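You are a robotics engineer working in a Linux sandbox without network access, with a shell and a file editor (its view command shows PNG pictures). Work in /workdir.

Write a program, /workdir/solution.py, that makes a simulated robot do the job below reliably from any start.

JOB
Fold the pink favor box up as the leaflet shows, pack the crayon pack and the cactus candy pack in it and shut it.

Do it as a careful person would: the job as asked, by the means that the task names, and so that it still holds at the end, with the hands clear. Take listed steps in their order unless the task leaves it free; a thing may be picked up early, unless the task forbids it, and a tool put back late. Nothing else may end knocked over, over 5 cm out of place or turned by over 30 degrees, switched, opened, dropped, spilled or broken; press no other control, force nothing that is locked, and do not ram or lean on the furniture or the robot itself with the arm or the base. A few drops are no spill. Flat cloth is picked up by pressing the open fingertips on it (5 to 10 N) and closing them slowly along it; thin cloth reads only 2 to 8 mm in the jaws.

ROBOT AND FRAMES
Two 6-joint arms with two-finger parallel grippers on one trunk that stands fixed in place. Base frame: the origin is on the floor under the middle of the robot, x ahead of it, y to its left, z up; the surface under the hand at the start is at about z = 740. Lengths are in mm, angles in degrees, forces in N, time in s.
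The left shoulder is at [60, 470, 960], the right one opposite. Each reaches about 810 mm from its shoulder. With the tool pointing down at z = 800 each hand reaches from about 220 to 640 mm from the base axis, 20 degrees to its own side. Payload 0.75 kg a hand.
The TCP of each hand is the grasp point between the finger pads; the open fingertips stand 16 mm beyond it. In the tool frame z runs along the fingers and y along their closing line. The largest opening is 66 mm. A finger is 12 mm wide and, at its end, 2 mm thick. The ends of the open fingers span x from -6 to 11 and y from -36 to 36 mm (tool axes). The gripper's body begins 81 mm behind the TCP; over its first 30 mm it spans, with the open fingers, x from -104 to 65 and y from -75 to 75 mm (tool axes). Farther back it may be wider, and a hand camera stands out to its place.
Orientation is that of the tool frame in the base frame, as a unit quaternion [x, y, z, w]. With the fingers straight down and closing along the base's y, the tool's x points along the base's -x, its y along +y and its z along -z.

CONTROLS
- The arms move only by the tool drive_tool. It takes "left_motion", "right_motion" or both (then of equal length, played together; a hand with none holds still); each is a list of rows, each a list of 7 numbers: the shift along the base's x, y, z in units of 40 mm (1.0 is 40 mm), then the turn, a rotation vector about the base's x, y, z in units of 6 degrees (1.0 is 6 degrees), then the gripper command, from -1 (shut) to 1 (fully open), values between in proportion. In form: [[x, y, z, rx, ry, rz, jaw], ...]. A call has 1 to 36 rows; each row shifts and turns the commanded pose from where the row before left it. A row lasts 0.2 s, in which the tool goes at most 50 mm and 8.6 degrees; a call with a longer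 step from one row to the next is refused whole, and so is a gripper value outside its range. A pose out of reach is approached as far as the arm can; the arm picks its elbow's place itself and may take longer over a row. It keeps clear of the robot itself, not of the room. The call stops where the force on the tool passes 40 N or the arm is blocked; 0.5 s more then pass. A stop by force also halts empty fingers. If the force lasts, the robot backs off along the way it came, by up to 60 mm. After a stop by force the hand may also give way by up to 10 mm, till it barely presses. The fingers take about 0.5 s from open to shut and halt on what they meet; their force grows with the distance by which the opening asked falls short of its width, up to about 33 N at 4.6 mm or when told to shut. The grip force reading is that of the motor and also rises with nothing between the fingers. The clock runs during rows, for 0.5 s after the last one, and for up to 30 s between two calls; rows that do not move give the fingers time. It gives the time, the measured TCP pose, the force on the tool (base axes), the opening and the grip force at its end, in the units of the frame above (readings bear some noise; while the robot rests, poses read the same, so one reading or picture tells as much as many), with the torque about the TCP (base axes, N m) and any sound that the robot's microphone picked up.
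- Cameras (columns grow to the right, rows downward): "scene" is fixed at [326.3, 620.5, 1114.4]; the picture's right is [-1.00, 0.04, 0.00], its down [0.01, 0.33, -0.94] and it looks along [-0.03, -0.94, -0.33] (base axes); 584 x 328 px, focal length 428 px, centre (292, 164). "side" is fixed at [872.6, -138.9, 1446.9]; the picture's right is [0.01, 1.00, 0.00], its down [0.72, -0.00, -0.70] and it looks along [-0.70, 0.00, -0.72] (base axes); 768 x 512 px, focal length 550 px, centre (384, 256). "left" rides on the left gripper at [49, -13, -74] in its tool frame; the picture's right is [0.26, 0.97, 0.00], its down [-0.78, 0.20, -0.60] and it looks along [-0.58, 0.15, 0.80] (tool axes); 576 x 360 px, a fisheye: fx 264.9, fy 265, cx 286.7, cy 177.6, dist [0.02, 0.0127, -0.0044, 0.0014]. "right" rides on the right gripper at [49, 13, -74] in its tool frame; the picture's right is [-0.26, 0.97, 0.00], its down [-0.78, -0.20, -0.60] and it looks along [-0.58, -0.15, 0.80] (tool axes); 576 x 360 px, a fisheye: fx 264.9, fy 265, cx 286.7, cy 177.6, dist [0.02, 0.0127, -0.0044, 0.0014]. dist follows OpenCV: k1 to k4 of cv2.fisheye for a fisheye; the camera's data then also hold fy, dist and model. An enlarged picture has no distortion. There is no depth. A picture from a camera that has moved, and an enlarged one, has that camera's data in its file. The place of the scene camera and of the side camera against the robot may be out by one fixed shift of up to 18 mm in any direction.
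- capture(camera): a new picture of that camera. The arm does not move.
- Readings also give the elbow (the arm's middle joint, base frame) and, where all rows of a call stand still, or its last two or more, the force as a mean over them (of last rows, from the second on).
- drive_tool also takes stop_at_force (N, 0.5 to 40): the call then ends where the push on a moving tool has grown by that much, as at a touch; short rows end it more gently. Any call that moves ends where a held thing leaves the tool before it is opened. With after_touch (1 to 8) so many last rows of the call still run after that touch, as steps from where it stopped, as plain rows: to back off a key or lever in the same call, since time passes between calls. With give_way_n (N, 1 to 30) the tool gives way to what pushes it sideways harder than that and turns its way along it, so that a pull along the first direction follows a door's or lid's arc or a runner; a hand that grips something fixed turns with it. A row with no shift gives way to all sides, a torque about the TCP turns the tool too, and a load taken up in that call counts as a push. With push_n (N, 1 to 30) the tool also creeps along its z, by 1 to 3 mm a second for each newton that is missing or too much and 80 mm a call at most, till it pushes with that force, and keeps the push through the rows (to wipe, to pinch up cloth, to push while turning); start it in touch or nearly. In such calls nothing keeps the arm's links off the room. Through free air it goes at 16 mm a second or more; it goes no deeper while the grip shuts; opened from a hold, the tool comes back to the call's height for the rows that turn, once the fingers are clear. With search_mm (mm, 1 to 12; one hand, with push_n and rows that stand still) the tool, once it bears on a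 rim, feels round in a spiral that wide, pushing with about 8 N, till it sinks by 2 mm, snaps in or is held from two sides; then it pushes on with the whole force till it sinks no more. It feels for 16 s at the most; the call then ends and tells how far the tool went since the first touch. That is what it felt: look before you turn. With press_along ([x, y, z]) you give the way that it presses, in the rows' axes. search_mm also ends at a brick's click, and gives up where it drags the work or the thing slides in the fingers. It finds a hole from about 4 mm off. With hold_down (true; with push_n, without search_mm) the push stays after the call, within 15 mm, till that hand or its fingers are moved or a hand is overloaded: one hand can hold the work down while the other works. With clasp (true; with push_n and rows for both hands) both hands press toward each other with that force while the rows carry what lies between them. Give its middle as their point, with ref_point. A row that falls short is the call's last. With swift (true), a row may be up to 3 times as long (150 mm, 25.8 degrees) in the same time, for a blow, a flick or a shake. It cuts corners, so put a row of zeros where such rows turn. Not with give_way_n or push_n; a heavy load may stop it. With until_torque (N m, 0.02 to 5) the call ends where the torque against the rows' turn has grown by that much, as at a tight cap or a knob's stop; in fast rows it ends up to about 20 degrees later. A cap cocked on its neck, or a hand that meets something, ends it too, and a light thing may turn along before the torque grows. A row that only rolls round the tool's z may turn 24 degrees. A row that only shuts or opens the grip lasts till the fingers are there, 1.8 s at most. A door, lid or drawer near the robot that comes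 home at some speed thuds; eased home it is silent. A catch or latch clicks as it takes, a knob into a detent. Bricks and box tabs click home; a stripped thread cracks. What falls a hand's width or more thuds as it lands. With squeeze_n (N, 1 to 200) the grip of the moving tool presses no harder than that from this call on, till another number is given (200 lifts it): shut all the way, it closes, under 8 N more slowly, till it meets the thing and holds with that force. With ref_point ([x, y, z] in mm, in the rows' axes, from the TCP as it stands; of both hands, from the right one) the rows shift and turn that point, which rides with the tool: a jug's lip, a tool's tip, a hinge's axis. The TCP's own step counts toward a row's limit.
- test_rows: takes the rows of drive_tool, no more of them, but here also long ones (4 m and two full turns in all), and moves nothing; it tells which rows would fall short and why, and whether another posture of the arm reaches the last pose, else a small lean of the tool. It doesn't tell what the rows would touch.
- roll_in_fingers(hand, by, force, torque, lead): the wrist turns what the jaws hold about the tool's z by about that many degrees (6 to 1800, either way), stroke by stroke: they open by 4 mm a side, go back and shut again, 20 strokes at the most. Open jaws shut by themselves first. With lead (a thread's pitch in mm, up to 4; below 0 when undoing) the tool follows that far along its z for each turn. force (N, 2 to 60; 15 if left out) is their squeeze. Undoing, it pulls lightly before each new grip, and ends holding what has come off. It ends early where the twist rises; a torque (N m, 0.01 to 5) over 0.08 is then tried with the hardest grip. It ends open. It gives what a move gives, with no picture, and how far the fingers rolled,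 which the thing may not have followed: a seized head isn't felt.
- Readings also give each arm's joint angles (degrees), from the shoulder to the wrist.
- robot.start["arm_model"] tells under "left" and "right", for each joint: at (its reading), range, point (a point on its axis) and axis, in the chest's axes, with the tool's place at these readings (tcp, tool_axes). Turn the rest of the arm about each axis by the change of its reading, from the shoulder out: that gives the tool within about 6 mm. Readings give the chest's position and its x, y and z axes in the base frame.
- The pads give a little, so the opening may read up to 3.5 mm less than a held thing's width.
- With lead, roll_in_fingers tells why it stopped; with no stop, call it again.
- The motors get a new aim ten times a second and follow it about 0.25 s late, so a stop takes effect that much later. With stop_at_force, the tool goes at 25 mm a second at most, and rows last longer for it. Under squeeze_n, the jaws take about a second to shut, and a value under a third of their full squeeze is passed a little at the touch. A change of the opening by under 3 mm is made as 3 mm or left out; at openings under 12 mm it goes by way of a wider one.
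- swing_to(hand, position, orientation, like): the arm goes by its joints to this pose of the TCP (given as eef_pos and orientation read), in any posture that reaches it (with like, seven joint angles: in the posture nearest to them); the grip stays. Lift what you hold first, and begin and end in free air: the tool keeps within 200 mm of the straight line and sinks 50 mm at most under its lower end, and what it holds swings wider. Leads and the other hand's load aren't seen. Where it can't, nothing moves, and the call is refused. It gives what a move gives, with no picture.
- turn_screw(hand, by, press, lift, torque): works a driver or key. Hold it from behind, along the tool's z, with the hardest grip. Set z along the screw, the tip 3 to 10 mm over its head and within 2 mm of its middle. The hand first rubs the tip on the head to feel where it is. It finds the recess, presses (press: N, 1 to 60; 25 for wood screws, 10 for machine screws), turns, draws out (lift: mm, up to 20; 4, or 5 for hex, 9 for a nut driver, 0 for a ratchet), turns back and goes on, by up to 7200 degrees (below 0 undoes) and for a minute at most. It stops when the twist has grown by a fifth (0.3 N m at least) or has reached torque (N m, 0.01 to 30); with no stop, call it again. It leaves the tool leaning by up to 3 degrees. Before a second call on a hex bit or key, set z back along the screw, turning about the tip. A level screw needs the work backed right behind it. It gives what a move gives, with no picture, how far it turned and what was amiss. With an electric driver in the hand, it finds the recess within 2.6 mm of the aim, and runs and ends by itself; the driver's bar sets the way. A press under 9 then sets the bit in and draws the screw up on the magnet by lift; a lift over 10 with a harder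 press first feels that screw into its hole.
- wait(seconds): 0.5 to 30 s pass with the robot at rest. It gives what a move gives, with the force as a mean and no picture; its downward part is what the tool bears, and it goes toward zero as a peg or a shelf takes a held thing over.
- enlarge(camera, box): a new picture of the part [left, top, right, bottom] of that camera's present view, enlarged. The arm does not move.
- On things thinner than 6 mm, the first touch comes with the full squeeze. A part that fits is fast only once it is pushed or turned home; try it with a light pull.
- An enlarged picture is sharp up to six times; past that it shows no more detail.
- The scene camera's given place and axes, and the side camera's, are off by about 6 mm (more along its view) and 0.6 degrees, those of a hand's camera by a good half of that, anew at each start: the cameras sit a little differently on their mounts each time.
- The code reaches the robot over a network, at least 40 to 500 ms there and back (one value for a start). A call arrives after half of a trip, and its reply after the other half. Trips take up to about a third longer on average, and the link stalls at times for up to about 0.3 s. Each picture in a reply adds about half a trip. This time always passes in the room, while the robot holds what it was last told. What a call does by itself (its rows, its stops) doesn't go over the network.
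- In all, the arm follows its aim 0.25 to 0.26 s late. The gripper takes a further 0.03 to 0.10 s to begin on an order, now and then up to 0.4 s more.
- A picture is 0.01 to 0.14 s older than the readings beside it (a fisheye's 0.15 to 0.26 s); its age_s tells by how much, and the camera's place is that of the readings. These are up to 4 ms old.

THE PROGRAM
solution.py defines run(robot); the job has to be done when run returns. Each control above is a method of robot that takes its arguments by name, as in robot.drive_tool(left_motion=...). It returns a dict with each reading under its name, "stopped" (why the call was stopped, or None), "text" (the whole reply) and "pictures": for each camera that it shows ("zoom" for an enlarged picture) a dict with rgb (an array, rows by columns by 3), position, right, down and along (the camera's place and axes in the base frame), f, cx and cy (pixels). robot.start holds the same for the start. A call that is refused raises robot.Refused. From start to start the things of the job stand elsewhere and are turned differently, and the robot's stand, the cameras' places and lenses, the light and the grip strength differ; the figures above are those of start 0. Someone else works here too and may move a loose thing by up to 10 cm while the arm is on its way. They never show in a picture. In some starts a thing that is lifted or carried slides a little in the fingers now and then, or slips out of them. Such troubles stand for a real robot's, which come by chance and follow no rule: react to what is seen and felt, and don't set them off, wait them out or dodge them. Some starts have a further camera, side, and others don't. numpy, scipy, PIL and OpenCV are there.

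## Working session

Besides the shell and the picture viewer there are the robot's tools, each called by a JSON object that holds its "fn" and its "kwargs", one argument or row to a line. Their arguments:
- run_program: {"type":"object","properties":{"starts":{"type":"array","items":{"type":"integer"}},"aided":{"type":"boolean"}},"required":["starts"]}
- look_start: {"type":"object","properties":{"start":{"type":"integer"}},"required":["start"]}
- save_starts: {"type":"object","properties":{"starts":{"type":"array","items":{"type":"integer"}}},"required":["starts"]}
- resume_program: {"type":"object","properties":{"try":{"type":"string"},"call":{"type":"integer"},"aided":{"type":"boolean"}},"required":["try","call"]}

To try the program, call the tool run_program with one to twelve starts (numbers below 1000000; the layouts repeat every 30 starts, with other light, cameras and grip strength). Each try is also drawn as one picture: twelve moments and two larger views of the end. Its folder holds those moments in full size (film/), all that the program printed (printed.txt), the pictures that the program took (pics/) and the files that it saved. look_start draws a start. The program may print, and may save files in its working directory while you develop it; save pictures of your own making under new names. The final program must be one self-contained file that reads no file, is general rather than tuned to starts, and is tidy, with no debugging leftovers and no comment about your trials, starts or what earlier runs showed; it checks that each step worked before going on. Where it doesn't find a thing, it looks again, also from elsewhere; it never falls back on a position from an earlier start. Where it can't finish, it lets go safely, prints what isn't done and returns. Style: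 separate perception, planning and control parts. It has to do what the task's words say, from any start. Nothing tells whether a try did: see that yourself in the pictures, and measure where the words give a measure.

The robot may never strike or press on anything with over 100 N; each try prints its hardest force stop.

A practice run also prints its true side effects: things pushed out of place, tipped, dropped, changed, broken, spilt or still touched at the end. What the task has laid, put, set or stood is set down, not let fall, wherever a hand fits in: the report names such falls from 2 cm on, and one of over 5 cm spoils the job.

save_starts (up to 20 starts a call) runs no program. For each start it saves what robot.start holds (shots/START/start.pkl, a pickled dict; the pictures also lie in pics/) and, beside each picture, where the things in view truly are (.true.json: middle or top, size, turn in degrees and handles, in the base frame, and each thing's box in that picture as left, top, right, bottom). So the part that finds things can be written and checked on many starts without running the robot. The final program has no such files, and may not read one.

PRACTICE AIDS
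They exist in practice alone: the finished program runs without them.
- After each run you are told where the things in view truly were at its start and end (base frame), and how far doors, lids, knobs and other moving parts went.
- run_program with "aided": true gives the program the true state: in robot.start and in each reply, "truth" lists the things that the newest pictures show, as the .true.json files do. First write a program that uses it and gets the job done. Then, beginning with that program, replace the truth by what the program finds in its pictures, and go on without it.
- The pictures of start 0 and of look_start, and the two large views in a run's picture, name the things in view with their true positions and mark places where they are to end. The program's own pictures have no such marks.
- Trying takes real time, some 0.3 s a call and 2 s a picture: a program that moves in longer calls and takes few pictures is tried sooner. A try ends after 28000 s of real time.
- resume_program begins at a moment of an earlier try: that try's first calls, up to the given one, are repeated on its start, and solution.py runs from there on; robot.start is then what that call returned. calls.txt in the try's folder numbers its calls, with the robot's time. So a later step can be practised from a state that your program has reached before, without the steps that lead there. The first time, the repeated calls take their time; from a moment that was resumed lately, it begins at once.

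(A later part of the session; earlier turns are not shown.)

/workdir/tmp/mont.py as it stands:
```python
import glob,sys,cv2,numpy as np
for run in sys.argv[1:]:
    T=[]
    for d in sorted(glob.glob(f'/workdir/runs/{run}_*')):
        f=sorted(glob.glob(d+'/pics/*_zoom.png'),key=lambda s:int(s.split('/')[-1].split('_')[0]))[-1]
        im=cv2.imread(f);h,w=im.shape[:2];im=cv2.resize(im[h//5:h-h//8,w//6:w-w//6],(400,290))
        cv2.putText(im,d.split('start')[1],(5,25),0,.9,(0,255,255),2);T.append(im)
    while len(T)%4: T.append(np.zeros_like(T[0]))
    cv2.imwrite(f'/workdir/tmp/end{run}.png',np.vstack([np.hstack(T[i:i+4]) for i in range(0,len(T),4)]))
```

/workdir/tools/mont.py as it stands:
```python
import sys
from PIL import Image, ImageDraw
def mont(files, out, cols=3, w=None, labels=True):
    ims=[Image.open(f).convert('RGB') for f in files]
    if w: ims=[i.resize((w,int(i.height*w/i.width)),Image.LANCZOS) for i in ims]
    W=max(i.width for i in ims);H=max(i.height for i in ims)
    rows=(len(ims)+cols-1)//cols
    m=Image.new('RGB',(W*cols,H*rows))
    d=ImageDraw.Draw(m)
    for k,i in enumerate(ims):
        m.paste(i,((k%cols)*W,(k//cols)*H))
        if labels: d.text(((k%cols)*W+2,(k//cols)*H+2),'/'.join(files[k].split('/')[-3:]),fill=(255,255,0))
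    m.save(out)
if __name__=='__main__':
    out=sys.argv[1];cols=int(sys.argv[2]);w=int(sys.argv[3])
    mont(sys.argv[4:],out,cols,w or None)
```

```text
truly, at the end (base frame, mm): pink favor box middle [375.0, -4.0, 741.0], turned -85.0 degrees; crayon pack middle [374.0, 26.0, 752.0], turned 5.0 degrees; pink favor box inside top [379.0, -4.0, 743.0], turned -85.0 degrees; cactus candy pack middle [382.0, -37.0, 753.0], turned 4.0 degrees; pink favor box left wall top middle [367.0, 80.0, 796.0], turned to 92.0 degrees (shut 90.0, open 0.0); pink favor box right wall top middle [383.0, -89.0, 796.0], turned to 93.6 degrees (shut 90.0, open 0.0); pink favor box left outer wall middle [367.0, 84.0, 769.0], turned to 89.5 degrees (shut 90.0, open 0.0); pink favor box right front ear middle [351.0, -92.0, 768.0], turned to 89.5 degrees (shut 90.0, open 0.0); pink favor box right outer wall middle [383.0, -93.0, 769.0], turned to 89.5 degrees (shut 90.0, open 0.0); pink favor box left inner wall middle [368.0, 77.0, 769.0], turned to 87.2 degrees (shut 90.0, open 0.0); pink favor box left back ear middle [398.0, 83.0, 767.0], turned to 89.5 degrees (shut 90.0, open 0.0); pink favor box left front ear middle [336.0, 77.0, 768.0], turned to 89.5 degrees (shut 90.0, open 0.0); pink favor box right inner wall middle [383.0, -86.0, 769.0], turned to 85.7 degrees (shut 90.0, open 0.0); pink favor box left lid wing middle [369.0, 68.0, 775.0], turned to 103.3 degrees (shut 90.0, open 0.0); pink favor box right lid wing middle [382.0, -77.0, 775.0], turned to 103.3 degrees (shut 90.0, open 0.0); pink favor box lid middle [376.0, -4.0, 794.0], turned to 91.2 degrees (shut 90.0, open 0.0)
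truly, parts that move: pink favor box right back ear turns from 90 (shut) to 0 (open) degrees: 0 at the start, 0 to 172 on the way, 89.5 at the end; pink favor box right outer wall turns from 90 (shut) to 0 (open) degrees: -0 at the start, -0 to 90.7 on the way, 89.5 at the end; pink favor box right wall top turns from 90 (shut) to 0 (open) degrees: 0 at the start, 0 to 98.7 on the way, 93.6 at the end; pink favor box left inner wall turns from 90 (shut) to 0 (open) degrees: 0 at the start, 0 to 111.8 on the way, 87.2 at the end; pink favor box right inner wall turns from 90 (shut) to 0 (open) degrees: 0 at the start, 0 to 109 on the way, 85.7 at the end; pink favor box right lid wing turns from 90 (shut) to 0 (open) degrees: 0 at the start, 0 to 172 on the way, 103.3 at the end; pink favor box left back ear turns from 90 (shut) to 0 (open) degrees: 0 at the start, 0 to 172 on the way, 89.5 at the end; pink favor box back wall turns from 90 (shut) to 0 (open) degrees: -0 at the start, -0 to 93.9 on the way, 91.3 at the end

start 3622: the program ran to its end; ended at 659 s after 397 calls; force stops 0; side effects: none; picture: runs/107_start3622/film.png
truly, at the start (base frame, mm): pink favor box middle [363.0, -16.0, 741.0], turned -85.0 degrees; crayon pack middle [312.0, 242.0, 749.0], turned -10.0 degrees; pink favor box inside top [367.0, -16.0, 743.0], turned -85.0 degrees; cactus candy pack middle [339.0, -511.0, 750.0], turned -4.0 degrees; pink favor box right inner wall middle [379.0, -193.0, 741.0], turned to 0.0 degrees (shut 90.0, open 0.0); pink favor box right wall top middle [376.0, -163.0, 741.0], turned to 0.0 degrees (shut 90.0, open 0.0); pink favor box left front ear middle [270.0, 85.0, 741.0], turned to -0.0 degrees (shut 90.0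, open 0.0); pink favor box front wall middle [279.0, -24.0, 741.0], turned to 0.0 degrees (shut 90.0, open 0.0); pink favor box right outer wall middle [373.0, -132.0, 741.0], turned to -0.0 degrees (shut 90.0, open 0.0); pink favor box left outer wall middle [352.0, 99.0, 741.0], turned to -0.0 degrees (shut 90.0, open 0.0); pink favor box right back ear middle [455.0, -118.0, 741.0], turned to 0.0 degrees (shut 90.0, open 0.0); pink favor box left wall top middle [349.0, 130.0, 741.0], turned to 0.0 degrees (shut 90.0, open 0.0); pink favor box left inner wall middle [346.0, 160.0, 741.0], turned to 0.0 degrees (shut 90.0, open 0.0); pink favor box right front ear middle [290.0, -133.0, 741.0], turned to -0.0 degrees (shut 90.0, open 0.0); pink favor box left back ear middle [435.0, 100.0, 741.0], turned to 0.0 degrees (shut 90.0, open 0.0); pink favor box back wall middle [446.0, -9.0, 741.0], turned to -0.0 degrees (shut 90.0, open 0.0)
truly, at the end (base frame, mm): pink favor box middle [378.0, -6.0, 741.0], turned -90.0 degrees; crayon pack middle [381.0, 27.0, 752.0], turned 0.0 degrees; pink favor box inside top [382.0, -6.0, 743.0], turned -90.0 degrees; cactus candy pack middle [382.0, -36.0, 753.0], turned 180.0 degrees; pink favor box left wall top middle [378.0, 80.0, 796.0], turned to 92.5 degrees (shut 90.0, open 0.0); pink favor box right wall top middle [379.0, -91.0, 796.0], turned to 93.6 degrees (shut 90.0, open 0.0); pink favor box left outer wall middle [378.0, 83.0, 769.0], turned to 89.5 degrees (shut 90.0, open 0.0); pink favor box right outer wall middle [379.0, -94.0, 769.0], turned to 89.5 degrees (shut 90.0, open 0.0); pink favor box left front ear middle [346.0, 79.0, 768.0], turned to 89.5 degrees (shut 90.0, open 0.0); pink favor box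 left inner wall middle [378.0, 76.0, 769.0], turned to 86.8 degrees (shut 90.0, open 0.0); pink favor box right front ear middle [347.0, -91.0, 768.0], turned to 89.5 degrees (shut 90.0, open 0.0); pink favor box right inner wall middle [379.0, -87.0, 769.0], turned to 85.6 degrees (shut 90.0, open 0.0); pink favor box left lid wing middle [378.0, 67.0, 775.0], turned to 103.3 degrees (shut 90.0, open 0.0); pink favor box right back ear middle [410.0, -91.0, 767.0], turned to 89.5 degrees (shut 90.0, open 0.0); pink favor box left back ear middle [409.0, 80.0, 767.0], turned to 89.5 degrees (shut 90.0, open 0.0); pink favor box right lid wing middle [379.0, -78.0, 775.0], turned to 103.3 degrees (shut 90.0, open 0.0)
truly, parts that move: pink favor box right inner wall turns from 90 (shut) to 0 (open) degrees: 0 at the start, 0 to 110.8 on the way, 85.6 at the end; pink favor box right wall top turns from 90 (shut) to 0 (open) degrees: 0 at the start, 0 to 98.6 on the way, 93.6 at the end; pink favor box left front ear turns from 90 (shut) to 0 (open) degrees: -0 at the start, -33.4 to 172 on the way, 89.5 at the end; pink favor box front wall turns from 90 (shut) to 0 (open) degrees: 0 at the start, 0 to 148.2 on the way, 89.3 at the end; pink favor box right outer wall turns from 90 (shut) to 0 (open) degrees: -0 at the start, -0 to 90.7 on the way, 89.5 at the end; pink favor box left outer wall turns from 90 (shut) to 0 (open) degrees: -0 at the start, -0 to 90.5 on the way, 89.5 at the end; pink favor box right back ear turns from 90 (shut) to 0 (open) degrees: 0 at the start, 0 to 172 on the way, 89.5 at the end; pink favor box left wall top turns from 90 (shut) to 0 (open) degrees: 0 at the start, 0 to 98.2 on the way, 92.5 at the end
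```

```bash
cd /workdir && cp solution.py tmp/solution107.py && for d in runs/107_*; do echo "$d: $(wc -c < $d/printed.txt) $(cat $d/printed.txt | head -3)"; done; python3 tmp/mont.py 107
```

```text
runs/107_start3610: 0 
runs/107_start3611: 0 
runs/107_start3612: 0 
runs/107_start3613: 0 
runs/107_start3614: 0 
runs/107_start3616: 0 
runs/107_start3617: 0 
runs/107_start3618: 0 
runs/107_start3619: 0 
runs/107_start3620: 0 
runs/107_start3621: 0 
runs/107_start3622: 0 
```

View /workdir/tmp/end107.png

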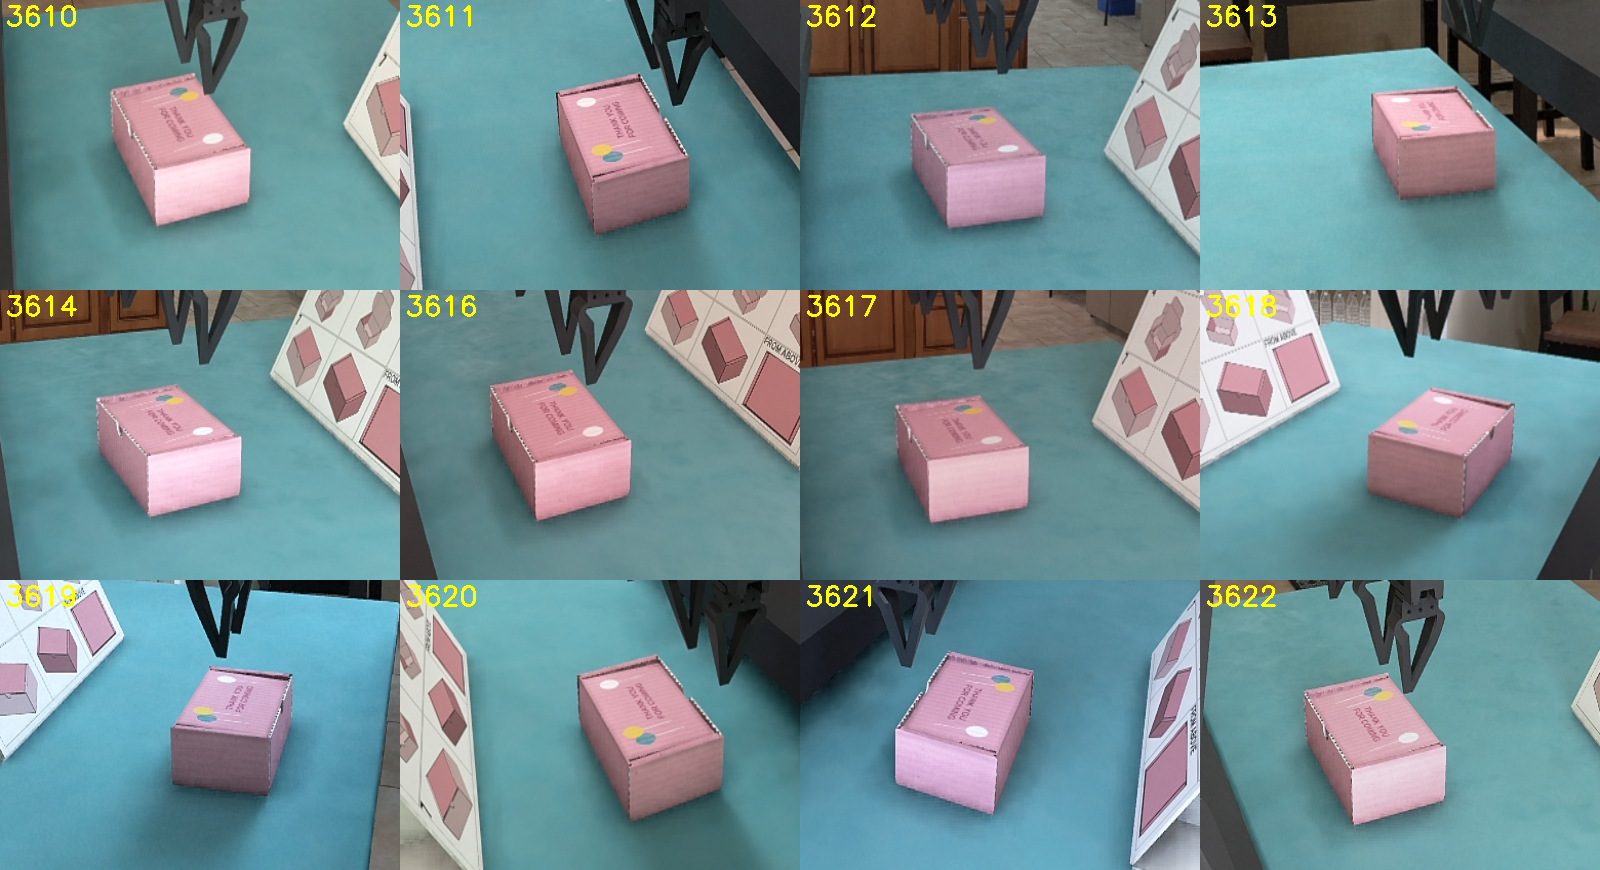

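{"fn": "run_program", "kwargs": {
  "starts": [3623,3625,3626,3627,3628,3629,4800,4801,4802,4803,4804,4805]
}}

```text
start 3623: the program ran to its end; ended at 731 s after 403 calls; force stops 1, the hardest at 40 N; side effects: none; picture: runs/108_start3623/film.png
truly, at the start (base frame, mm): pink favor box middle [336.0, 76.0, 741.0], turned -75.0 degrees; crayon pack middle [544.0, 397.0, 749.0], turned -135.0 degrees; pink favor box inside top [340.0, 77.0, 743.0], turned -75.0 degrees; cactus candy pack middle [347.0, -194.0, 750.0], turned -178.0 degrees; pink favor box left back ear middle [387.0, 203.0, 741.0], turned to 0.0 degrees (shut 90.0, open 0.0); pink favor box left outer wall middle [306.0, 188.0, 741.0], turned to -0.0 degrees (shut 90.0, open 0.0); pink favor box left wall top middle [298.0, 217.0, 741.0], turned to 0.0 degrees (shut 90.0, open 0.0); pink favor box left inner wall middle [290.0, 247.0, 741.0], turned to 0.0 degrees (shut 90.0, open 0.0); pink favor box left lid wing middle [473.0, 213.0, 741.0], turned to 0.0 degrees (shut 90.0, open 0.0); pink favor box back wall middle [417.0, 97.0, 741.0], turned to -0.0 degrees (shut 90.0, open 0.0); pink favor box left front ear middle [228.0, 160.0, 741.0], turned to -0.0 degrees (shut 90.0, open 0.0); pink favor box lid middle [497.0, 119.0, 741.0], turned to -0.0 degrees (shut 90.0, open 0.0); pink favor box right front ear middle [285.0, -52.0, 741.0], turned to -0.0 degrees (shut 90.0, open 0.0); pink favor box front wall middle [255.0, 54.0, 741.0], turned to 0.0 degrees (shut 90.0, open 0.0); pink favor box right outer wall middle [366.0, -36.0, 741.0], turned to -0.0 degrees (shut 90.0, open 0.0); pink favor box right wall top middle [374.0, -66.0, 741.0], turned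 to 0.0 degrees (shut 90.0, open 0.0)
truly, at the end (base frame, mm): pink favor box middle [372.0, -5.0, 741.0], turned -92.0 degrees; crayon pack middle [377.0, 26.0, 752.0], turned 175.0 degrees; pink favor box inside top [376.0, -5.0, 743.0], turned -92.0 degrees; cactus candy pack middle [372.0, -35.0, 753.0], turned 178.0 degrees; pink favor box left wall top middle [374.0, 80.0, 796.0], turned to 91.6 degrees (shut 90.0, open 0.0); pink favor box right wall top middle [369.0, -90.0, 796.0], turned to 93.5 degrees (shut 90.0, open 0.0); pink favor box left outer wall middle [374.0, 83.0, 769.0], turned to 89.5 degrees (shut 90.0, open 0.0); pink favor box right outer wall middle [369.0, -94.0, 769.0], turned to 89.5 degrees (shut 90.0, open 0.0); pink favor box left front ear middle [342.0, 81.0, 768.0], turned to 89.5 degrees (shut 90.0, open 0.0); pink favor box left inner wall middle [374.0, 76.0, 769.0], turned to 87.6 degrees (shut 90.0, open 0.0); pink favor box right inner wall middle [369.0, -87.0, 769.0], turned to 85.7 degrees (shut 90.0, open 0.0); pink favor box right front ear middle [337.0, -89.0, 768.0], turned to 89.5 degrees (shut 90.0, open 0.0); pink favor box right back ear middle [400.0, -91.0, 767.0], turned to 89.5 degrees (shut 90.0, open 0.0); pink favor box left lid wing middle [374.0, 67.0, 775.0], turned to 103.3 degrees (shut 90.0, open 0.0); pink favor box right lid wing middle [369.0, -78.0, 775.0], turned to 103.3 degrees (shut 90.0, open 0.0); pink favor box left back ear middle [405.0, 79.0, 767.0], turned to 89.5 degrees (shut 90.0, open 0.0)
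truly, parts that move: pink favor box left back ear turns from 90 (shut) to 0 (open) degrees: 0 at the start, 0 to 172 on the way, 89.5 at the end; pink favor box left outer wall turns from 90 (shut) to 0 (open) degrees: -0 at the start, -0 to 90.5 on the way, 89.5 at the end; pink favor box left wall top turns from 90 (shut) to 0 (open) degrees: 0 at the start, 0 to 97.9 on the way, 91.6 at the end; pink favor box left inner wall turns from 90 (shut) to 0 (open) degrees: 0 at the start, 0 to 110.7 on the way, 87.6 at the end; pink favor box left lid wing turns from 90 (shut) to 0 (open) degrees: 0 at the start, 0 to 172 on the way, 103.3 at the end; pink favor box back wall turns from 90 (shut) to 0 (open) degrees: -0 at the start, -0 to 96.5 on the way, 91.2 at the end; pink favor box left front ear turns from 90 (shut) to 0 (open) degrees: -0 at the start, -25.3 to 172 on the way, 89.5 at the end; pink favor box lid turns from 90 (shut) to 0 (open) degrees: -0 at the start, -3.3 to 91.3 on the way, 91.3 at the end

start 3625: the program ran to its end; ended at 706 s after 395 calls; force stops 0; side effects: none; picture: runs/108_start3625/film.png
truly, at the start (base frame, mm): pink favor box middle [362.0, -108.0, 741.0], turned -120.0 degrees; crayon pack middle [373.0, 194.0, 749.0], turned -150.0 degrees; pink favor box inside top [366.0, -110.0, 743.0], turned -120.0 degrees; cactus candy pack middle [315.0, -571.0, 750.0], turned -165.0 degrees; pink favor box right lid wing middle [458.0, -276.0, 741.0], turned to 0.0 degrees (shut 90.0, open 0.0); pink favor box right back ear middle [378.0, -244.0, 741.0], turned to 0.0 degrees (shut 90.0, open 0.0); pink favor box right inner wall middle [273.0, -260.0, 741.0], turned to 0.0 degrees (shut 90.0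, open 0.0); pink favor box right wall top middle [288.0, -234.0, 741.0], turned to 0.0 degrees (shut 90.0, open 0.0); pink favor box right outer wall middle [304.0, -208.0, 741.0], turned to -0.0 degrees (shut 90.0, open 0.0); pink favor box left front ear middle [346.0, 29.0, 741.0], turned to -0.0 degrees (shut 90.0, open 0.0); pink favor box lid middle [506.0, -192.0, 741.0], turned to -0.0 degrees (shut 90.0, open 0.0); pink favor box front wall middle [290.0, -65.0, 741.0], turned to 0.0 degrees (shut 90.0, open 0.0); pink favor box back wall middle [435.0, -150.0, 741.0], turned to -0.0 degrees (shut 90.0, open 0.0); pink favor box tuck flap middle [574.0, -232.0, 741.0], turned to -0.0 degrees (shut 90.0, open 0.0); pink favor box left outer wall middle [421.0, -8.0, 741.0], turned to -0.0 degrees (shut 90.0, open 0.0); pink favor box left wall top middle [437.0, 19.0, 741.0], turned to 0.0 degrees (shut 90.0, open 0.0)
truly, at the end (base frame, mm): pink favor box middle [378.0, 0.0, 741.0], turned -90.0 degrees; crayon pack middle [381.0, 34.0, 752.0], turned 179.0 degrees; pink favor box inside top [382.0, 0.0, 743.0], turned -90.0 degrees; cactus candy pack middle [376.0, -31.0, 753.0], turned -1.0 degrees; pink favor box left wall top middle [378.0, 86.0, 796.0], turned to 92.9 degrees (shut 90.0, open 0.0); pink favor box right wall top middle [377.0, -85.0, 796.0], turned to 93.2 degrees (shut 90.0, open 0.0); pink favor box left outer wall middle [378.0, 89.0, 769.0], turned to 89.5 degrees (shut 90.0, open 0.0); pink favor box right outer wall middle [377.0, -88.0, 769.0], turned to 89.5 degrees (shut 90.0, open 0.0); pink favor box left front ear middle [346.0, 86.0, 768.0], turned to 89.5 degrees (shut 90.0, open 0.0); pink favor box left inner wall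 middle [378.0, 82.0, 769.0], turned to 86.3 degrees (shut 90.0, open 0.0); pink favor box right inner wall middle [377.0, -81.0, 769.0], turned to 86.1 degrees (shut 90.0, open 0.0); pink favor box right front ear middle [345.0, -84.0, 768.0], turned to 89.5 degrees (shut 90.0, open 0.0); pink favor box left lid wing middle [378.0, 73.0, 775.0], turned to 103.3 degrees (shut 90.0, open 0.0); pink favor box right back ear middle [408.0, -85.0, 767.0], turned to 89.5 degrees (shut 90.0, open 0.0); pink favor box right lid wing middle [377.0, -72.0, 775.0], turned to 103.3 degrees (shut 90.0, open 0.0); pink favor box left back ear middle [409.0, 85.0, 767.0], turned to 89.5 degrees (shut 90.0, open 0.0)
truly, parts that move: pink favor box right lid wing turns from 90 (shut) to 0 (open) degrees: 0 at the start, 0 to 172 on the way, 103.3 at the end; pink favor box right back ear turns from 90 (shut) to 0 (open) degrees: 0 at the start, 0 to 172 on the way, 89.5 at the end; pink favor box right inner wall turns from 90 (shut) to 0 (open) degrees: 0 at the start, -0.1 to 111.8 on the way, 86.1 at the end; pink favor box right wall top turns from 90 (shut) to 0 (open) degrees: 0 at the start, 0 to 98.6 on the way, 93.2 at the end; pink favor box right outer wall turns from 90 (shut) to 0 (open) degrees: -0 at the start, -0 to 90.7 on the way, 89.5 at the end; pink favor box left front ear turns from 90 (shut) to 0 (open) degrees: -0 at the start, -26.2 to 172 on the way, 89.5 at the end; pink favor box lid turns from 90 (shut) to 0 (open) degrees: -0 at the start, -2.9 to 91.3 on the way, 91.3 at the end; pink favor box front wall turns from 90 (shut) to 0 (open) degrees: 0 at the start, 0 to 145.7 on the way, 89.3 at the end

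start 3626: the program ran to its end; ended at 630 s after 382 calls; force stops 0; side effects: none; picture: runs/108_start3626/film.png
truly, at the start (base frame, mm): pink favor box middle [263.0, 7.0, 741.0], turned -83.0 degrees; crayon pack middle [359.0, 363.0, 749.0], turned -177.0 degrees; pink favor box inside top [267.0, 7.0, 743.0], turned -83.0 degrees; cactus candy pack middle [477.0, -243.0, 750.0], turned 74.0 degrees; pink favor box right back ear middle [358.0, -92.0, 741.0], turned to 0.0 degrees (shut 90.0, open 0.0); pink favor box right outer wall middle [277.0, -108.0, 741.0], turned to -0.0 degrees (shut 90.0, open 0.0); pink favor box right wall top middle [281.0, -139.0, 741.0], turned to 0.0 degrees (shut 90.0, open 0.0); pink favor box back wall middle [347.0, 17.0, 741.0], turned to -0.0 degrees (shut 90.0, open 0.0); pink favor box right lid wing middle [441.0, -70.0, 741.0], turned to 0.0 degrees (shut 90.0, open 0.0); pink favor box right inner wall middle [284.0, -169.0, 741.0], turned to 0.0 degrees (shut 90.0, open 0.0); pink favor box left back ear middle [332.0, 126.0, 741.0], turned to 0.0 degrees (shut 90.0, open 0.0); pink favor box lid middle [428.0, 27.0, 741.0], turned to -0.0 degrees (shut 90.0, open 0.0); pink favor box left outer wall middle [249.0, 122.0, 741.0], turned to -0.0 degrees (shut 90.0, open 0.0); pink favor box left wall top middle [246.0, 153.0, 741.0], turned to 0.0 degrees (shut 90.0, open 0.0); pink favor box left inner wall middle [242.0, 183.0, 741.0], turned to 0.0 degrees (shut 90.0, open 0.0); pink favor box left lid wing middle [418.0, 123.0, 741.0], turned to 0.0 degrees (shut 90.0, open 0.0)
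truly, at the end (base frame, mm): pink favor box middle [375.0, -7.0, 741.0], turned -89.0 degrees; crayon pack middle [380.0, 26.0, 752.0], turned -179.0 degrees; pink favor box inside top [379.0, -7.0, 743.0], turned -89.0 degrees; cactus candy pack middle [380.0, -36.0, 753.0], turned 1.0 degrees; pink favor box right wall top middle [377.0, -92.0, 796.0], turned to 93.6 degrees (shut 90.0, open 0.0); pink favor box left wall top middle [374.0, 78.0, 796.0], turned to 92.5 degrees (shut 90.0, open 0.0); pink favor box right outer wall middle [377.0, -96.0, 769.0], turned to 89.5 degrees (shut 90.0, open 0.0); pink favor box left outer wall middle [374.0, 81.0, 769.0], turned to 89.5 degrees (shut 90.0, open 0.0); pink favor box right front ear middle [345.0, -93.0, 768.0], turned to 89.5 degrees (shut 90.0, open 0.0); pink favor box right inner wall middle [377.0, -88.0, 769.0], turned to 85.7 degrees (shut 90.0, open 0.0); pink favor box left front ear middle [342.0, 77.0, 768.0], turned to 89.5 degrees (shut 90.0, open 0.0); pink favor box left inner wall middle [374.0, 74.0, 769.0], turned to 86.8 degrees (shut 90.0, open 0.0); pink favor box right lid wing middle [377.0, -79.0, 775.0], turned to 103.3 degrees (shut 90.0, open 0.0); pink favor box left back ear middle [405.0, 79.0, 767.0], turned to 89.5 degrees (shut 90.0, open 0.0); pink favor box left lid wing middle [374.0, 65.0, 775.0], turned to 103.3 degrees (shut 90.0, open 0.0); pink favor box right back ear middle [408.0, -92.0, 767.0], turned to 89.5 degrees (shut 90.0, open 0.0)
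truly, parts that move: pink favor box right back ear turns from 90 (shut) to 0 (open) degrees: 0 at the start, 0 to 172 on the way, 89.5 at the end; pink favor box right outer wall turns from 90 (shut) to 0 (open) degrees: -0 at the start, -0 to 90.8 on the way, 89.5 at the end; pink favor box right wall top turns from 90 (shut) to 0 (open) degrees: 0 at the start, 0 to 98.6 on the way, 93.6 at the end; pink favor box back wall turns from 90 (shut) to 0 (open) degrees: -0 at the start, -0 to 91.4 on the way, 91.2 at the end; pink favor box right lid wing turns from 90 (shut) to 0 (open) degrees: 0 at the start, 0 to 172 on the way, 103.3 at the end; pink favor box right inner wall turns from 90 (shut) to 0 (open) degrees: 0 at the start, 0 to 104.7 on the way, 85.7 at the end; pink favor box left back ear turns from 90 (shut) to 0 (open) degrees: 0 at the start, 0 to 172 on the way, 89.5 at the end; pink favor box lid turns from 90 (shut) to 0 (open) degrees: -0 at the start, -2.4 to 91.2 on the way, 91.2 at the end

start 3627: the program ran to its end; ended at 633 s after 410 calls; force stops 0; side effects: none; picture: runs/108_start3627/film.png
truly, at the start (base frame, mm): pink favor box middle [317.0, -51.0, 741.0], turned -120.0 degrees; crayon pack middle [446.0, 158.0, 749.0], turned 172.0 degrees; pink favor box inside top [320.0, -53.0, 743.0], turned -120.0 degrees; cactus candy pack middle [336.0, -358.0, 750.0], turned 59.0 degrees; pink favor box left front ear middle [300.0, 85.0, 741.0], turned to -0.0 degrees (shut 90.0, open 0.0); pink favor box front wall middle [244.0, -9.0, 741.0], turned to 0.0 degrees (shut 90.0, open 0.0); pink favor box left outer wall middle [375.0, 50.0, 741.0], turned to -0.0 degrees (shut 90.0, open 0.0);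 pink favor box left wall top middle [390.0, 76.0, 741.0], turned to 0.0 degrees (shut 90.0, open 0.0); pink favor box left inner wall middle [405.0, 103.0, 741.0], turned to 0.0 degrees (shut 90.0, open 0.0); pink favor box right lid wing middle [413.0, -219.0, 741.0], turned to 0.0 degrees (shut 90.0, open 0.0); pink favor box right back ear middle [333.0, -187.0, 741.0], turned to 0.0 degrees (shut 90.0, open 0.0); pink favor box left back ear middle [443.0, 3.0, 741.0], turned to 0.0 degrees (shut 90.0, open 0.0); pink favor box right front ear middle [190.0, -105.0, 741.0], turned to -0.0 degrees (shut 90.0, open 0.0); pink favor box back wall middle [389.0, -93.0, 741.0], turned to -0.0 degrees (shut 90.0, open 0.0); pink favor box right inner wall middle [228.0, -204.0, 741.0], turned to 0.0 degrees (shut 90.0, open 0.0); pink favor box right wall top middle [243.0, -178.0, 741.0], turned to 0.0 degrees (shut 90.0, open 0.0)
truly, at the end (base frame, mm): pink favor box middle [373.0, -6.0, 741.0], turned -88.0 degrees; crayon pack middle [373.0, 27.0, 752.0], turned -177.0 degrees; pink favor box inside top [377.0, -6.0, 743.0], turned -88.0 degrees; cactus candy pack middle [378.0, -36.0, 753.0], turned 2.0 degrees; pink favor box left wall top middle [370.0, 79.0, 796.0], turned to 92.5 degrees (shut 90.0, open 0.0); pink favor box right wall top middle [377.0, -91.0, 796.0], turned to 92.8 degrees (shut 90.0, open 0.0); pink favor box left outer wall middle [370.0, 82.0, 769.0], turned to 89.5 degrees (shut 90.0, open 0.0); pink favor box right outer wall middle [377.0, -95.0, 769.0], turned to 89.5 degrees (shut 90.0, open 0.0); pink favor box right front ear middle [345.0, -93.0, 768.0], turned to 89.5 degrees (shut 90.0, open 0.0); pink favor box left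 inner wall middle [370.0, 75.0, 769.0], turned to 86.8 degrees (shut 90.0, open 0.0); pink favor box left front ear middle [338.0, 78.0, 768.0], turned to 89.5 degrees (shut 90.0, open 0.0); pink favor box right inner wall middle [377.0, -88.0, 769.0], turned to 86.5 degrees (shut 90.0, open 0.0); pink favor box left back ear middle [401.0, 80.0, 767.0], turned to 89.5 degrees (shut 90.0, open 0.0); pink favor box left lid wing middle [371.0, 66.0, 775.0], turned to 103.3 degrees (shut 90.0, open 0.0); pink favor box right lid wing middle [376.0, -79.0, 775.0], turned to 103.3 degrees (shut 90.0, open 0.0); pink favor box right back ear middle [408.0, -90.0, 767.0], turned to 89.5 degrees (shut 90.0, open 0.0)
truly, parts that move: pink favor box left front ear turns from 90 (shut) to 0 (open) degrees: -0 at the start, -35.9 to 172 on the way, 89.5 at the end; pink favor box front wall turns from 90 (shut) to 0 (open) degrees: 0 at the start, 0 to 148.8 on the way, 89.3 at the end; pink favor box left outer wall turns from 90 (shut) to 0 (open) degrees: -0 at the start, -0 to 90.5 on the way, 89.5 at the end; pink favor box left wall top turns from 90 (shut) to 0 (open) degrees: 0 at the start, 0 to 98.1 on the way, 92.5 at the end; pink favor box left inner wall turns from 90 (shut) to 0 (open) degrees: 0 at the start, 0 to 110.8 on the way, 86.8 at the end; pink favor box right lid wing turns from 90 (shut) to 0 (open) degrees: 0 at the start, 0 to 172 on the way, 103.3 at the end; pink favor box right back ear turns from 90 (shut) to 0 (open) degrees: 0 at the start, 0 to 172 on the way, 89.5 at the end; pink favor box left back ear turns from 90 (shut) to 0 (open) degrees: 0 at the start, 0 to 172 on the way, 89.5 at the end

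start 3628: the program ran to its end; ended at 641 s after 410 calls; force stops 0; side effects: none; picture: runs/108_start3628/film.png
truly, at the start (base frame, mm): pink favor box middle [382.0, 2.0, 741.0], turned -117.0 degrees; crayon pack middle [587.0, 220.0, 749.0], turned -23.0 degrees; pink favor box inside top [385.0, 0.0, 743.0], turned -117.0 degrees; cactus candy pack middle [356.0, -297.0, 750.0], turned 163.0 degrees; pink favor box right outer wall middle [329.0, -101.0, 741.0], turned to -0.0 degrees (shut 90.0, open 0.0); pink favor box right wall top middle [315.0, -129.0, 741.0], turned to 0.0 degrees (shut 90.0, open 0.0); pink favor box right inner wall middle [301.0, -156.0, 741.0], turned to 0.0 degrees (shut 90.0, open 0.0); pink favor box right back ear middle [405.0, -133.0, 741.0], turned to 0.0 degrees (shut 90.0, open 0.0); pink favor box left front ear middle [358.0, 137.0, 741.0], turned to -0.0 degrees (shut 90.0, open 0.0); pink favor box right front ear middle [258.0, -58.0, 741.0], turned to -0.0 degrees (shut 90.0, open 0.0); pink favor box front wall middle [307.0, 40.0, 741.0], turned to 0.0 degrees (shut 90.0, open 0.0); pink favor box left outer wall middle [435.0, 105.0, 741.0], turned to -0.0 degrees (shut 90.0, open 0.0); pink favor box back wall middle [457.0, -36.0, 741.0], turned to -0.0 degrees (shut 90.0, open 0.0); pink favor box left wall top middle [449.0, 133.0, 741.0], turned to 0.0 degrees (shut 90.0, open 0.0); pink favor box right lid wing middle [487.0, -161.0, 741.0], turned to 0.0 degrees (shut 90.0, open 0.0); pink favor box left inner wall middle [463.0, 160.0, 741.0], turned to 0.0 degrees (shut 90.0, open 0.0)
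truly, at the end (base frame, mm): pink favor box middle [368.0, -6.0, 741.0], turned -90.0 degrees; crayon pack middle [369.0, 26.0, 752.0], turned -1.0 degrees; pink favor box inside top [372.0, -6.0, 743.0], turned -90.0 degrees; cactus candy pack middle [368.0, -34.0, 753.0], turned 179.0 degrees; pink favor box left wall top middle [368.0, 79.0, 796.0], turned to 92.5 degrees (shut 90.0, open 0.0); pink favor box right wall top middle [367.0, -91.0, 796.0], turned to 92.7 degrees (shut 90.0, open 0.0); pink favor box left outer wall middle [368.0, 82.0, 769.0], turned to 89.5 degrees (shut 90.0, open 0.0); pink favor box right outer wall middle [367.0, -95.0, 769.0], turned to 89.5 degrees (shut 90.0, open 0.0); pink favor box left front ear middle [336.0, 79.0, 768.0], turned to 89.5 degrees (shut 90.0, open 0.0); pink favor box right front ear middle [335.0, -91.0, 768.0], turned to 89.5 degrees (shut 90.0, open 0.0); pink favor box left inner wall middle [368.0, 75.0, 769.0], turned to 86.7 degrees (shut 90.0, open 0.0); pink favor box right inner wall middle [367.0, -87.0, 769.0], turned to 86.5 degrees (shut 90.0, open 0.0); pink favor box left lid wing middle [368.0, 66.0, 775.0], turned to 103.3 degrees (shut 90.0, open 0.0); pink favor box right lid wing middle [367.0, -78.0, 775.0], turned to 103.3 degrees (shut 90.0, open 0.0); pink favor box right back ear middle [398.0, -91.0, 767.0], turned to 89.5 degrees (shut 90.0, open 0.0); pink favor box left back ear middle [399.0, 79.0, 767.0], turned to 89.5 degrees (shut 90.0, open 0.0)
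truly, parts that move: pink favor box right outer wall turns from 90 (shut) to 0 (open) degrees: -0 at the start, -0 to 90.8 on the way, 89.5 at the end; pink favor box right wall top turns from 90 (shut) to 0 (open) degrees: 0 at the start, 0 to 98.6 on the way, 92.7 at the end; pink favor box right inner wall turns from 90 (shut) to 0 (open) degrees: 0 at the start, 0 to 111.1 on the way, 86.5 at the end; pink favor box right back ear turns from 90 (shut) to 0 (open) degrees: 0 at the start, 0 to 172 on the way, 89.5 at the end; pink favor box left front ear turns from 90 (shut) to 0 (open) degrees: -0 at the start, -36.8 to 172 on the way, 89.5 at the end; pink favor box right front ear turns from 90 (shut) to 0 (open) degrees: -0 at the start, -36.8 to 172 on the way, 89.5 at the end; pink favor box front wall turns from 90 (shut) to 0 (open) degrees: 0 at the start, 0 to 149 on the way, 89.3 at the end; pink favor box left outer wall turns from 90 (shut) to 0 (open) degrees: -0 at the start, -0 to 90.5 on the way, 89.5 at the end

start 3629: the program ran to its end; ended at 738 s after 394 calls; force stops 1, the hardest at 40 N; side effects: none; picture: runs/108_start3629/film.png
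truly, at the start (base frame, mm): pink favor box middle [391.0, -27.0, 741.0], turned -57.0 degrees; crayon pack middle [551.0, 326.0, 749.0], turned 90.0 degrees; pink favor box inside top [394.0, -25.0, 743.0], turned -57.0 degrees; cactus candy pack middle [339.0, -284.0, 750.0], turned 113.0 degrees; pink favor box left inner wall middle [294.0, 121.0, 741.0], turned to 0.0 degrees (shut 90.0, open 0.0); pink favor box left wall top middle [310.0, 96.0, 741.0], turned to 0.0 degrees (shut 90.0, open 0.0); pink favor box left outer wall middle [327.0, 70.0, 741.0], turned to -0.0 degrees (shut 90.0, open 0.0); pink favor box front wall middle [320.0, -73.0, 741.0], turned to 0.0 degrees (shut 90.0, open 0.0); pink favor box left back ear middle [400.0, 110.0, 741.0], turned to 0.0 degrees (shut 90.0, open 0.0); pink favor box right front ear middle [381.0, -164.0, 741.0], turned to -0.0 degrees (shut 90.0, open 0.0); pink favor box left front ear middle [261.0, 20.0, 741.0], turned to -0.0 degrees (shut 90.0, open 0.0); pink favor box left lid wing middle [478.0, 146.0, 741.0], turned to 0.0 degrees (shut 90.0, open 0.0); pink favor box right outer wall middle [454.0, -124.0, 741.0], turned to -0.0 degrees (shut 90.0, open 0.0); pink favor box back wall middle [461.0, 19.0, 741.0], turned to -0.0 degrees (shut 90.0, open 0.0); pink favor box right wall top middle [471.0, -150.0, 741.0], turned to 0.0 degrees (shut 90.0, open 0.0); pink favor box right inner wall middle [487.0, -176.0, 741.0], turned to 0.0 degrees (shut 90.0, open 0.0)
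truly, at the end (base frame, mm): pink favor box middle [378.0, 5.0, 741.0], turned -90.0 degrees; crayon pack middle [380.0, 37.0, 752.0], turned -1.0 degrees; pink favor box inside top [382.0, 5.0, 743.0], turned -90.0 degrees; cactus candy pack middle [378.0, -27.0, 753.0], turned -179.0 degrees; pink favor box left wall top middle [378.0, 90.0, 796.0], turned to 91.9 degrees (shut 90.0, open 0.0); pink favor box right wall top middle [378.0, -80.0, 796.0], turned to 92.8 degrees (shut 90.0, open 0.0); pink favor box left outer wall middle [378.0, 93.0, 769.0], turned to 89.5 degrees (shut 90.0, open 0.0); pink favor box right outer wall middle [377.0, -84.0, 769.0], turned to 89.5 degrees (shut 90.0, open 0.0); pink favor box left front ear middle [346.0, 90.0, 768.0], turned to 89.5 degrees (shut 90.0, open 0.0); pink favor box left inner wall middle [378.0, 86.0, 769.0], turned to 87.4 degrees (shut 90.0, open 0.0); pink favor box right front ear middle [345.0, -80.0, 768.0], turned to 89.5 degrees (shut 90.0, open 0.0); pink favor box right inner wall middle [378.0, -77.0, 769.0], turned to 86.4 degrees (shut 90.0, open 0.0); pink favor box left lid wing middle [378.0, 77.0, 775.0], turned to 103.3 degrees (shut 90.0, open 0.0); pink favor box left back ear middle [409.0, 90.0, 767.0], turned to 89.5 degrees (shut 90.0, open 0.0); pink favor box right back ear middle [409.0, -80.0, 767.0], turned to 89.5 degrees (shut 90.0, open 0.0); pink favor box right lid wing middle [378.0, -68.0, 775.0], turned to 103.3 degrees (shut 90.0, open 0.0)
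truly, parts that move: pink favor box left inner wall turns from 90 (shut) to 0 (open) degrees: 0 at the start, 0 to 110.5 on the way, 87.4 at the end; pink favor box left wall top turns from 90 (shut) to 0 (open) degrees: 0 at the start, 0 to 97.8 on the way, 91.9 at the end; pink favor box left outer wall turns from 90 (shut) to 0 (open) degrees: -0 at the start, -0 to 90.6 on the way, 89.5 at the end; pink favor box front wall turns from 90 (shut) to 0 (open) degrees: 0 at the start, 0 to 144.4 on the way, 89.2 at the end; pink favor box left back ear turns from 90 (shut) to 0 (open) degrees: 0 at the start, 0 to 172 on the way, 89.5 at the end; pink favor box right front ear turns from 90 (shut) to 0 (open) degrees: -0 at the start, -22.4 to 172 on the way, 89.5 at the end; pink favor box left front ear turns from 90 (shut) to 0 (open) degrees: -0 at the start, -22.4 to 172 on the way, 89.5 at the end; pink favor box left lid wing turns from 90 (shut) to 0 (open) degrees: 0 at the start, 0 to 172 on the way, 103.3 at the end

start 4800: the program ran to its end; ended at 747 s after 397 calls; force stops 1, the hardest at 40 N; side effects: none; picture: runs/108_start4800/film.png
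truly, at the start (base frame, mm): pink favor box middle [247.0, -71.0, 741.0], turned -92.0 degrees; crayon pack middle [419.0, 97.0, 749.0], turned 40.0 degrees; pink favor box inside top [251.0, -72.0, 743.0], turned -92.0 degrees; cactus candy pack middle [391.0, -376.0, 750.0], turned -105.0 degrees; pink favor box left back ear middle [333.0, 36.0, 741.0], turned to 0.0 degrees (shut 90.0, open 0.0); pink favor box left lid wing middle [417.0, 20.0, 741.0], turned to 0.0 degrees (shut 90.0, open 0.0); pink favor box left outer wall middle [250.0, 45.0, 741.0], turned to -0.0 degrees (shut 90.0, open 0.0); pink favor box left wall top middle [251.0, 75.0, 741.0], turned to 0.0 degrees (shut 90.0, open 0.0); pink favor box left inner wall middle [252.0, 106.0, 741.0], turned to 0.0 degrees (shut 90.0, open 0.0); pink favor box back wall middle [331.0, -74.0, 741.0], turned to -0.0 degrees (shut 90.0, open 0.0); pink favor box lid middle [413.0, -77.0, 741.0], turned to -0.0 degrees (shut 90.0, open 0.0); pink favor box left front ear middle [168.0, 41.0, 741.0], turned to -0.0 degrees (shut 90.0, open 0.0); pink favor box tuck flap middle [492.0, -79.0, 741.0], turned to -0.0 degrees (shut 90.0, open 0.0); pink favor box right inner wall middle [241.0, -248.0, 741.0], turned to 0.0 degrees (shut 90.0, open 0.0); pink favor box right back ear middle [326.0, -184.0, 741.0], turned to 0.0 degrees (shut 90.0, open 0.0); pink favor box right wall top middle [242.0, -218.0, 741.0], turned to 0.0 degrees (shut 90.0, open 0.0)
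truly, at the end (base frame, mm): pink favor box middle [382.0, -2.0, 741.0], turned -89.0 degrees; crayon pack middle [382.0, 31.0, 752.0], turned 1.0 degrees; pink favor box inside top [386.0, -2.0, 743.0], turned -89.0 degrees; cactus candy pack middle [385.0, -32.0, 753.0], turned 1.0 degrees; pink favor box left wall top middle [380.0, 83.0, 796.0], turned to 91.7 degrees (shut 90.0, open 0.0); pink favor box right wall top middle [384.0, -87.0, 796.0], turned to 92.7 degrees (shut 90.0, open 0.0); pink favor box left outer wall middle [380.0, 86.0, 769.0], turned to 89.5 degrees (shut 90.0, open 0.0); pink favor box right outer wall middle [384.0, -91.0, 769.0], turned to 89.5 degrees (shut 90.0, open 0.0); pink favor box left inner wall middle [380.0, 79.0, 769.0], turned to 87.5 degrees (shut 90.0, open 0.0); pink favor box right front ear middle [352.0, -88.0, 768.0], turned to 89.5 degrees (shut 90.0, open 0.0); pink favor box right inner wall middle [384.0, -84.0, 769.0], turned to 86.5 degrees (shut 90.0, open 0.0); pink favor box left back ear middle [412.0, 84.0, 767.0], turned to 89.5 degrees (shut 90.0, open 0.0); pink favor box left lid wing middle [381.0, 70.0, 775.0], turned to 103.3 degrees (shut 90.0, open 0.0); pink favor box right lid wing middle [384.0, -75.0, 775.0], turned to 103.3 degrees (shut 90.0, open 0.0); pink favor box lid middle [383.0, -2.0, 794.0], turned to 91.3 degrees (shut 90.0, open 0.0); pink favor box tuck flap middle [328.0, -3.0, 768.0], turned to 88.2 degrees (shut 90.0, open 0.0)
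truly, parts that move: pink favor box left back ear turns from 90 (shut) to 0 (open) degrees: 0 at the start, 0 to 172 on the way, 89.5 at the end; pink favor box left lid wing turns from 90 (shut) to 0 (open) degrees: 0 at the start, 0 to 172 on the way, 103.3 at the end; pink favor box left outer wall turns from 90 (shut) to 0 (open) degrees: -0 at the start, -0 to 90.6 on the way, 89.5 at the end; pink favor box left wall top turns from 90 (shut) to 0 (open) degrees: 0 at the start, 0 to 98.7 on the way, 91.7 at the end; pink favor box left inner wall turns from 90 (shut) to 0 (open) degrees: 0 at the start, 0 to 110.3 on the way, 87.5 at the end; pink favor box back wall turns from 90 (shut) to 0 (open) degrees: -0 at the start, -0 to 95.4 on the way, 91.1 at the end; pink favor box lid turns from 90 (shut) to 0 (open) degrees: -0 at the start, -1.6 to 91.3 on the way, 91.3 at the end; pink favor box left front ear turns from 90 (shut) to 0 (open) degrees: -0 at the start, -24.4 to 172 on the way, 89.5 at the end

start 4801: the program ran to its end; ended at 644 s after 398 calls; force stops 0; side effects: none; picture: runs/108_start4801/film.png
truly, at the start (base frame, mm): pink favor box middle [344.0, 13.0, 741.0], turned -87.0 degrees; crayon pack middle [562.0, 202.0, 749.0], turned 3.0 degrees; pink favor box inside top [348.0, 13.0, 743.0], turned -87.0 degrees; cactus candy pack middle [380.0, -244.0, 750.0], turned 105.0 degrees; pink favor box left back ear middle [422.0, 126.0, 741.0], turned to 0.0 degrees (shut 90.0, open 0.0); pink favor box left outer wall middle [339.0, 128.0, 741.0], turned to -0.0 degrees (shut 90.0, open 0.0); pink favor box left wall top middle [337.0, 159.0, 741.0], turned to 0.0 degrees (shut 90.0, open 0.0);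 pink favor box left inner wall middle [336.0, 190.0, 741.0], turned to 0.0 degrees (shut 90.0, open 0.0); pink favor box right inner wall middle [352.0, -164.0, 741.0], turned to 0.0 degrees (shut 90.0, open 0.0); pink favor box right wall top middle [351.0, -134.0, 741.0], turned to 0.0 degrees (shut 90.0, open 0.0); pink favor box left lid wing middle [507.0, 117.0, 741.0], turned to 0.0 degrees (shut 90.0, open 0.0); pink favor box right outer wall middle [349.0, -103.0, 741.0], turned to -0.0 degrees (shut 90.0, open 0.0); pink favor box back wall middle [428.0, 16.0, 741.0], turned to -0.0 degrees (shut 90.0, open 0.0); pink favor box right back ear middle [432.0, -93.0, 741.0], turned to 0.0 degrees (shut 90.0, open 0.0); pink favor box left front ear middle [256.0, 118.0, 741.0], turned to -0.0 degrees (shut 90.0, open 0.0); pink favor box right front ear middle [267.0, -101.0, 741.0], turned to -0.0 degrees (shut 90.0, open 0.0)
truly, at the end (base frame, mm): pink favor box middle [364.0, -13.0, 741.0], turned -92.0 degrees; crayon pack middle [369.0, 18.0, 752.0], turned -3.0 degrees; pink favor box inside top [368.0, -13.0, 743.0], turned -92.0 degrees; cactus candy pack middle [363.0, -42.0, 753.0], turned 178.0 degrees; pink favor box right wall top middle [361.0, -98.0, 796.0], turned to 93.6 degrees (shut 90.0, open 0.0); pink favor box left wall top middle [367.0, 72.0, 796.0], turned to 92.8 degrees (shut 90.0, open 0.0); pink favor box right outer wall middle [361.0, -101.0, 769.0], turned to 89.5 degrees (shut 90.0, open 0.0); pink favor box left outer wall middle [367.0, 76.0, 769.0], turned to 89.5 degrees (shut 90.0, open 0.0); pink favor box left front ear middle [335.0, 73.0, 768.0], turned to 89.5 degrees (shut 90.0, open 0.0); pink favor box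 right front ear middle [329.0, -97.0, 768.0], turned to 89.5 degrees (shut 90.0, open 0.0); pink favor box right inner wall middle [362.0, -94.0, 769.0], turned to 85.6 degrees (shut 90.0, open 0.0); pink favor box left inner wall middle [367.0, 68.0, 769.0], turned to 86.5 degrees (shut 90.0, open 0.0); pink favor box right back ear middle [393.0, -99.0, 767.0], turned to 89.5 degrees (shut 90.0, open 0.0); pink favor box right lid wing middle [362.0, -85.0, 775.0], turned to 103.3 degrees (shut 90.0, open 0.0); pink favor box left lid wing middle [366.0, 59.0, 775.0], turned to 103.3 degrees (shut 90.0, open 0.0); pink favor box left back ear middle [398.0, 71.0, 767.0], turned to 89.5 degrees (shut 90.0, open 0.0)
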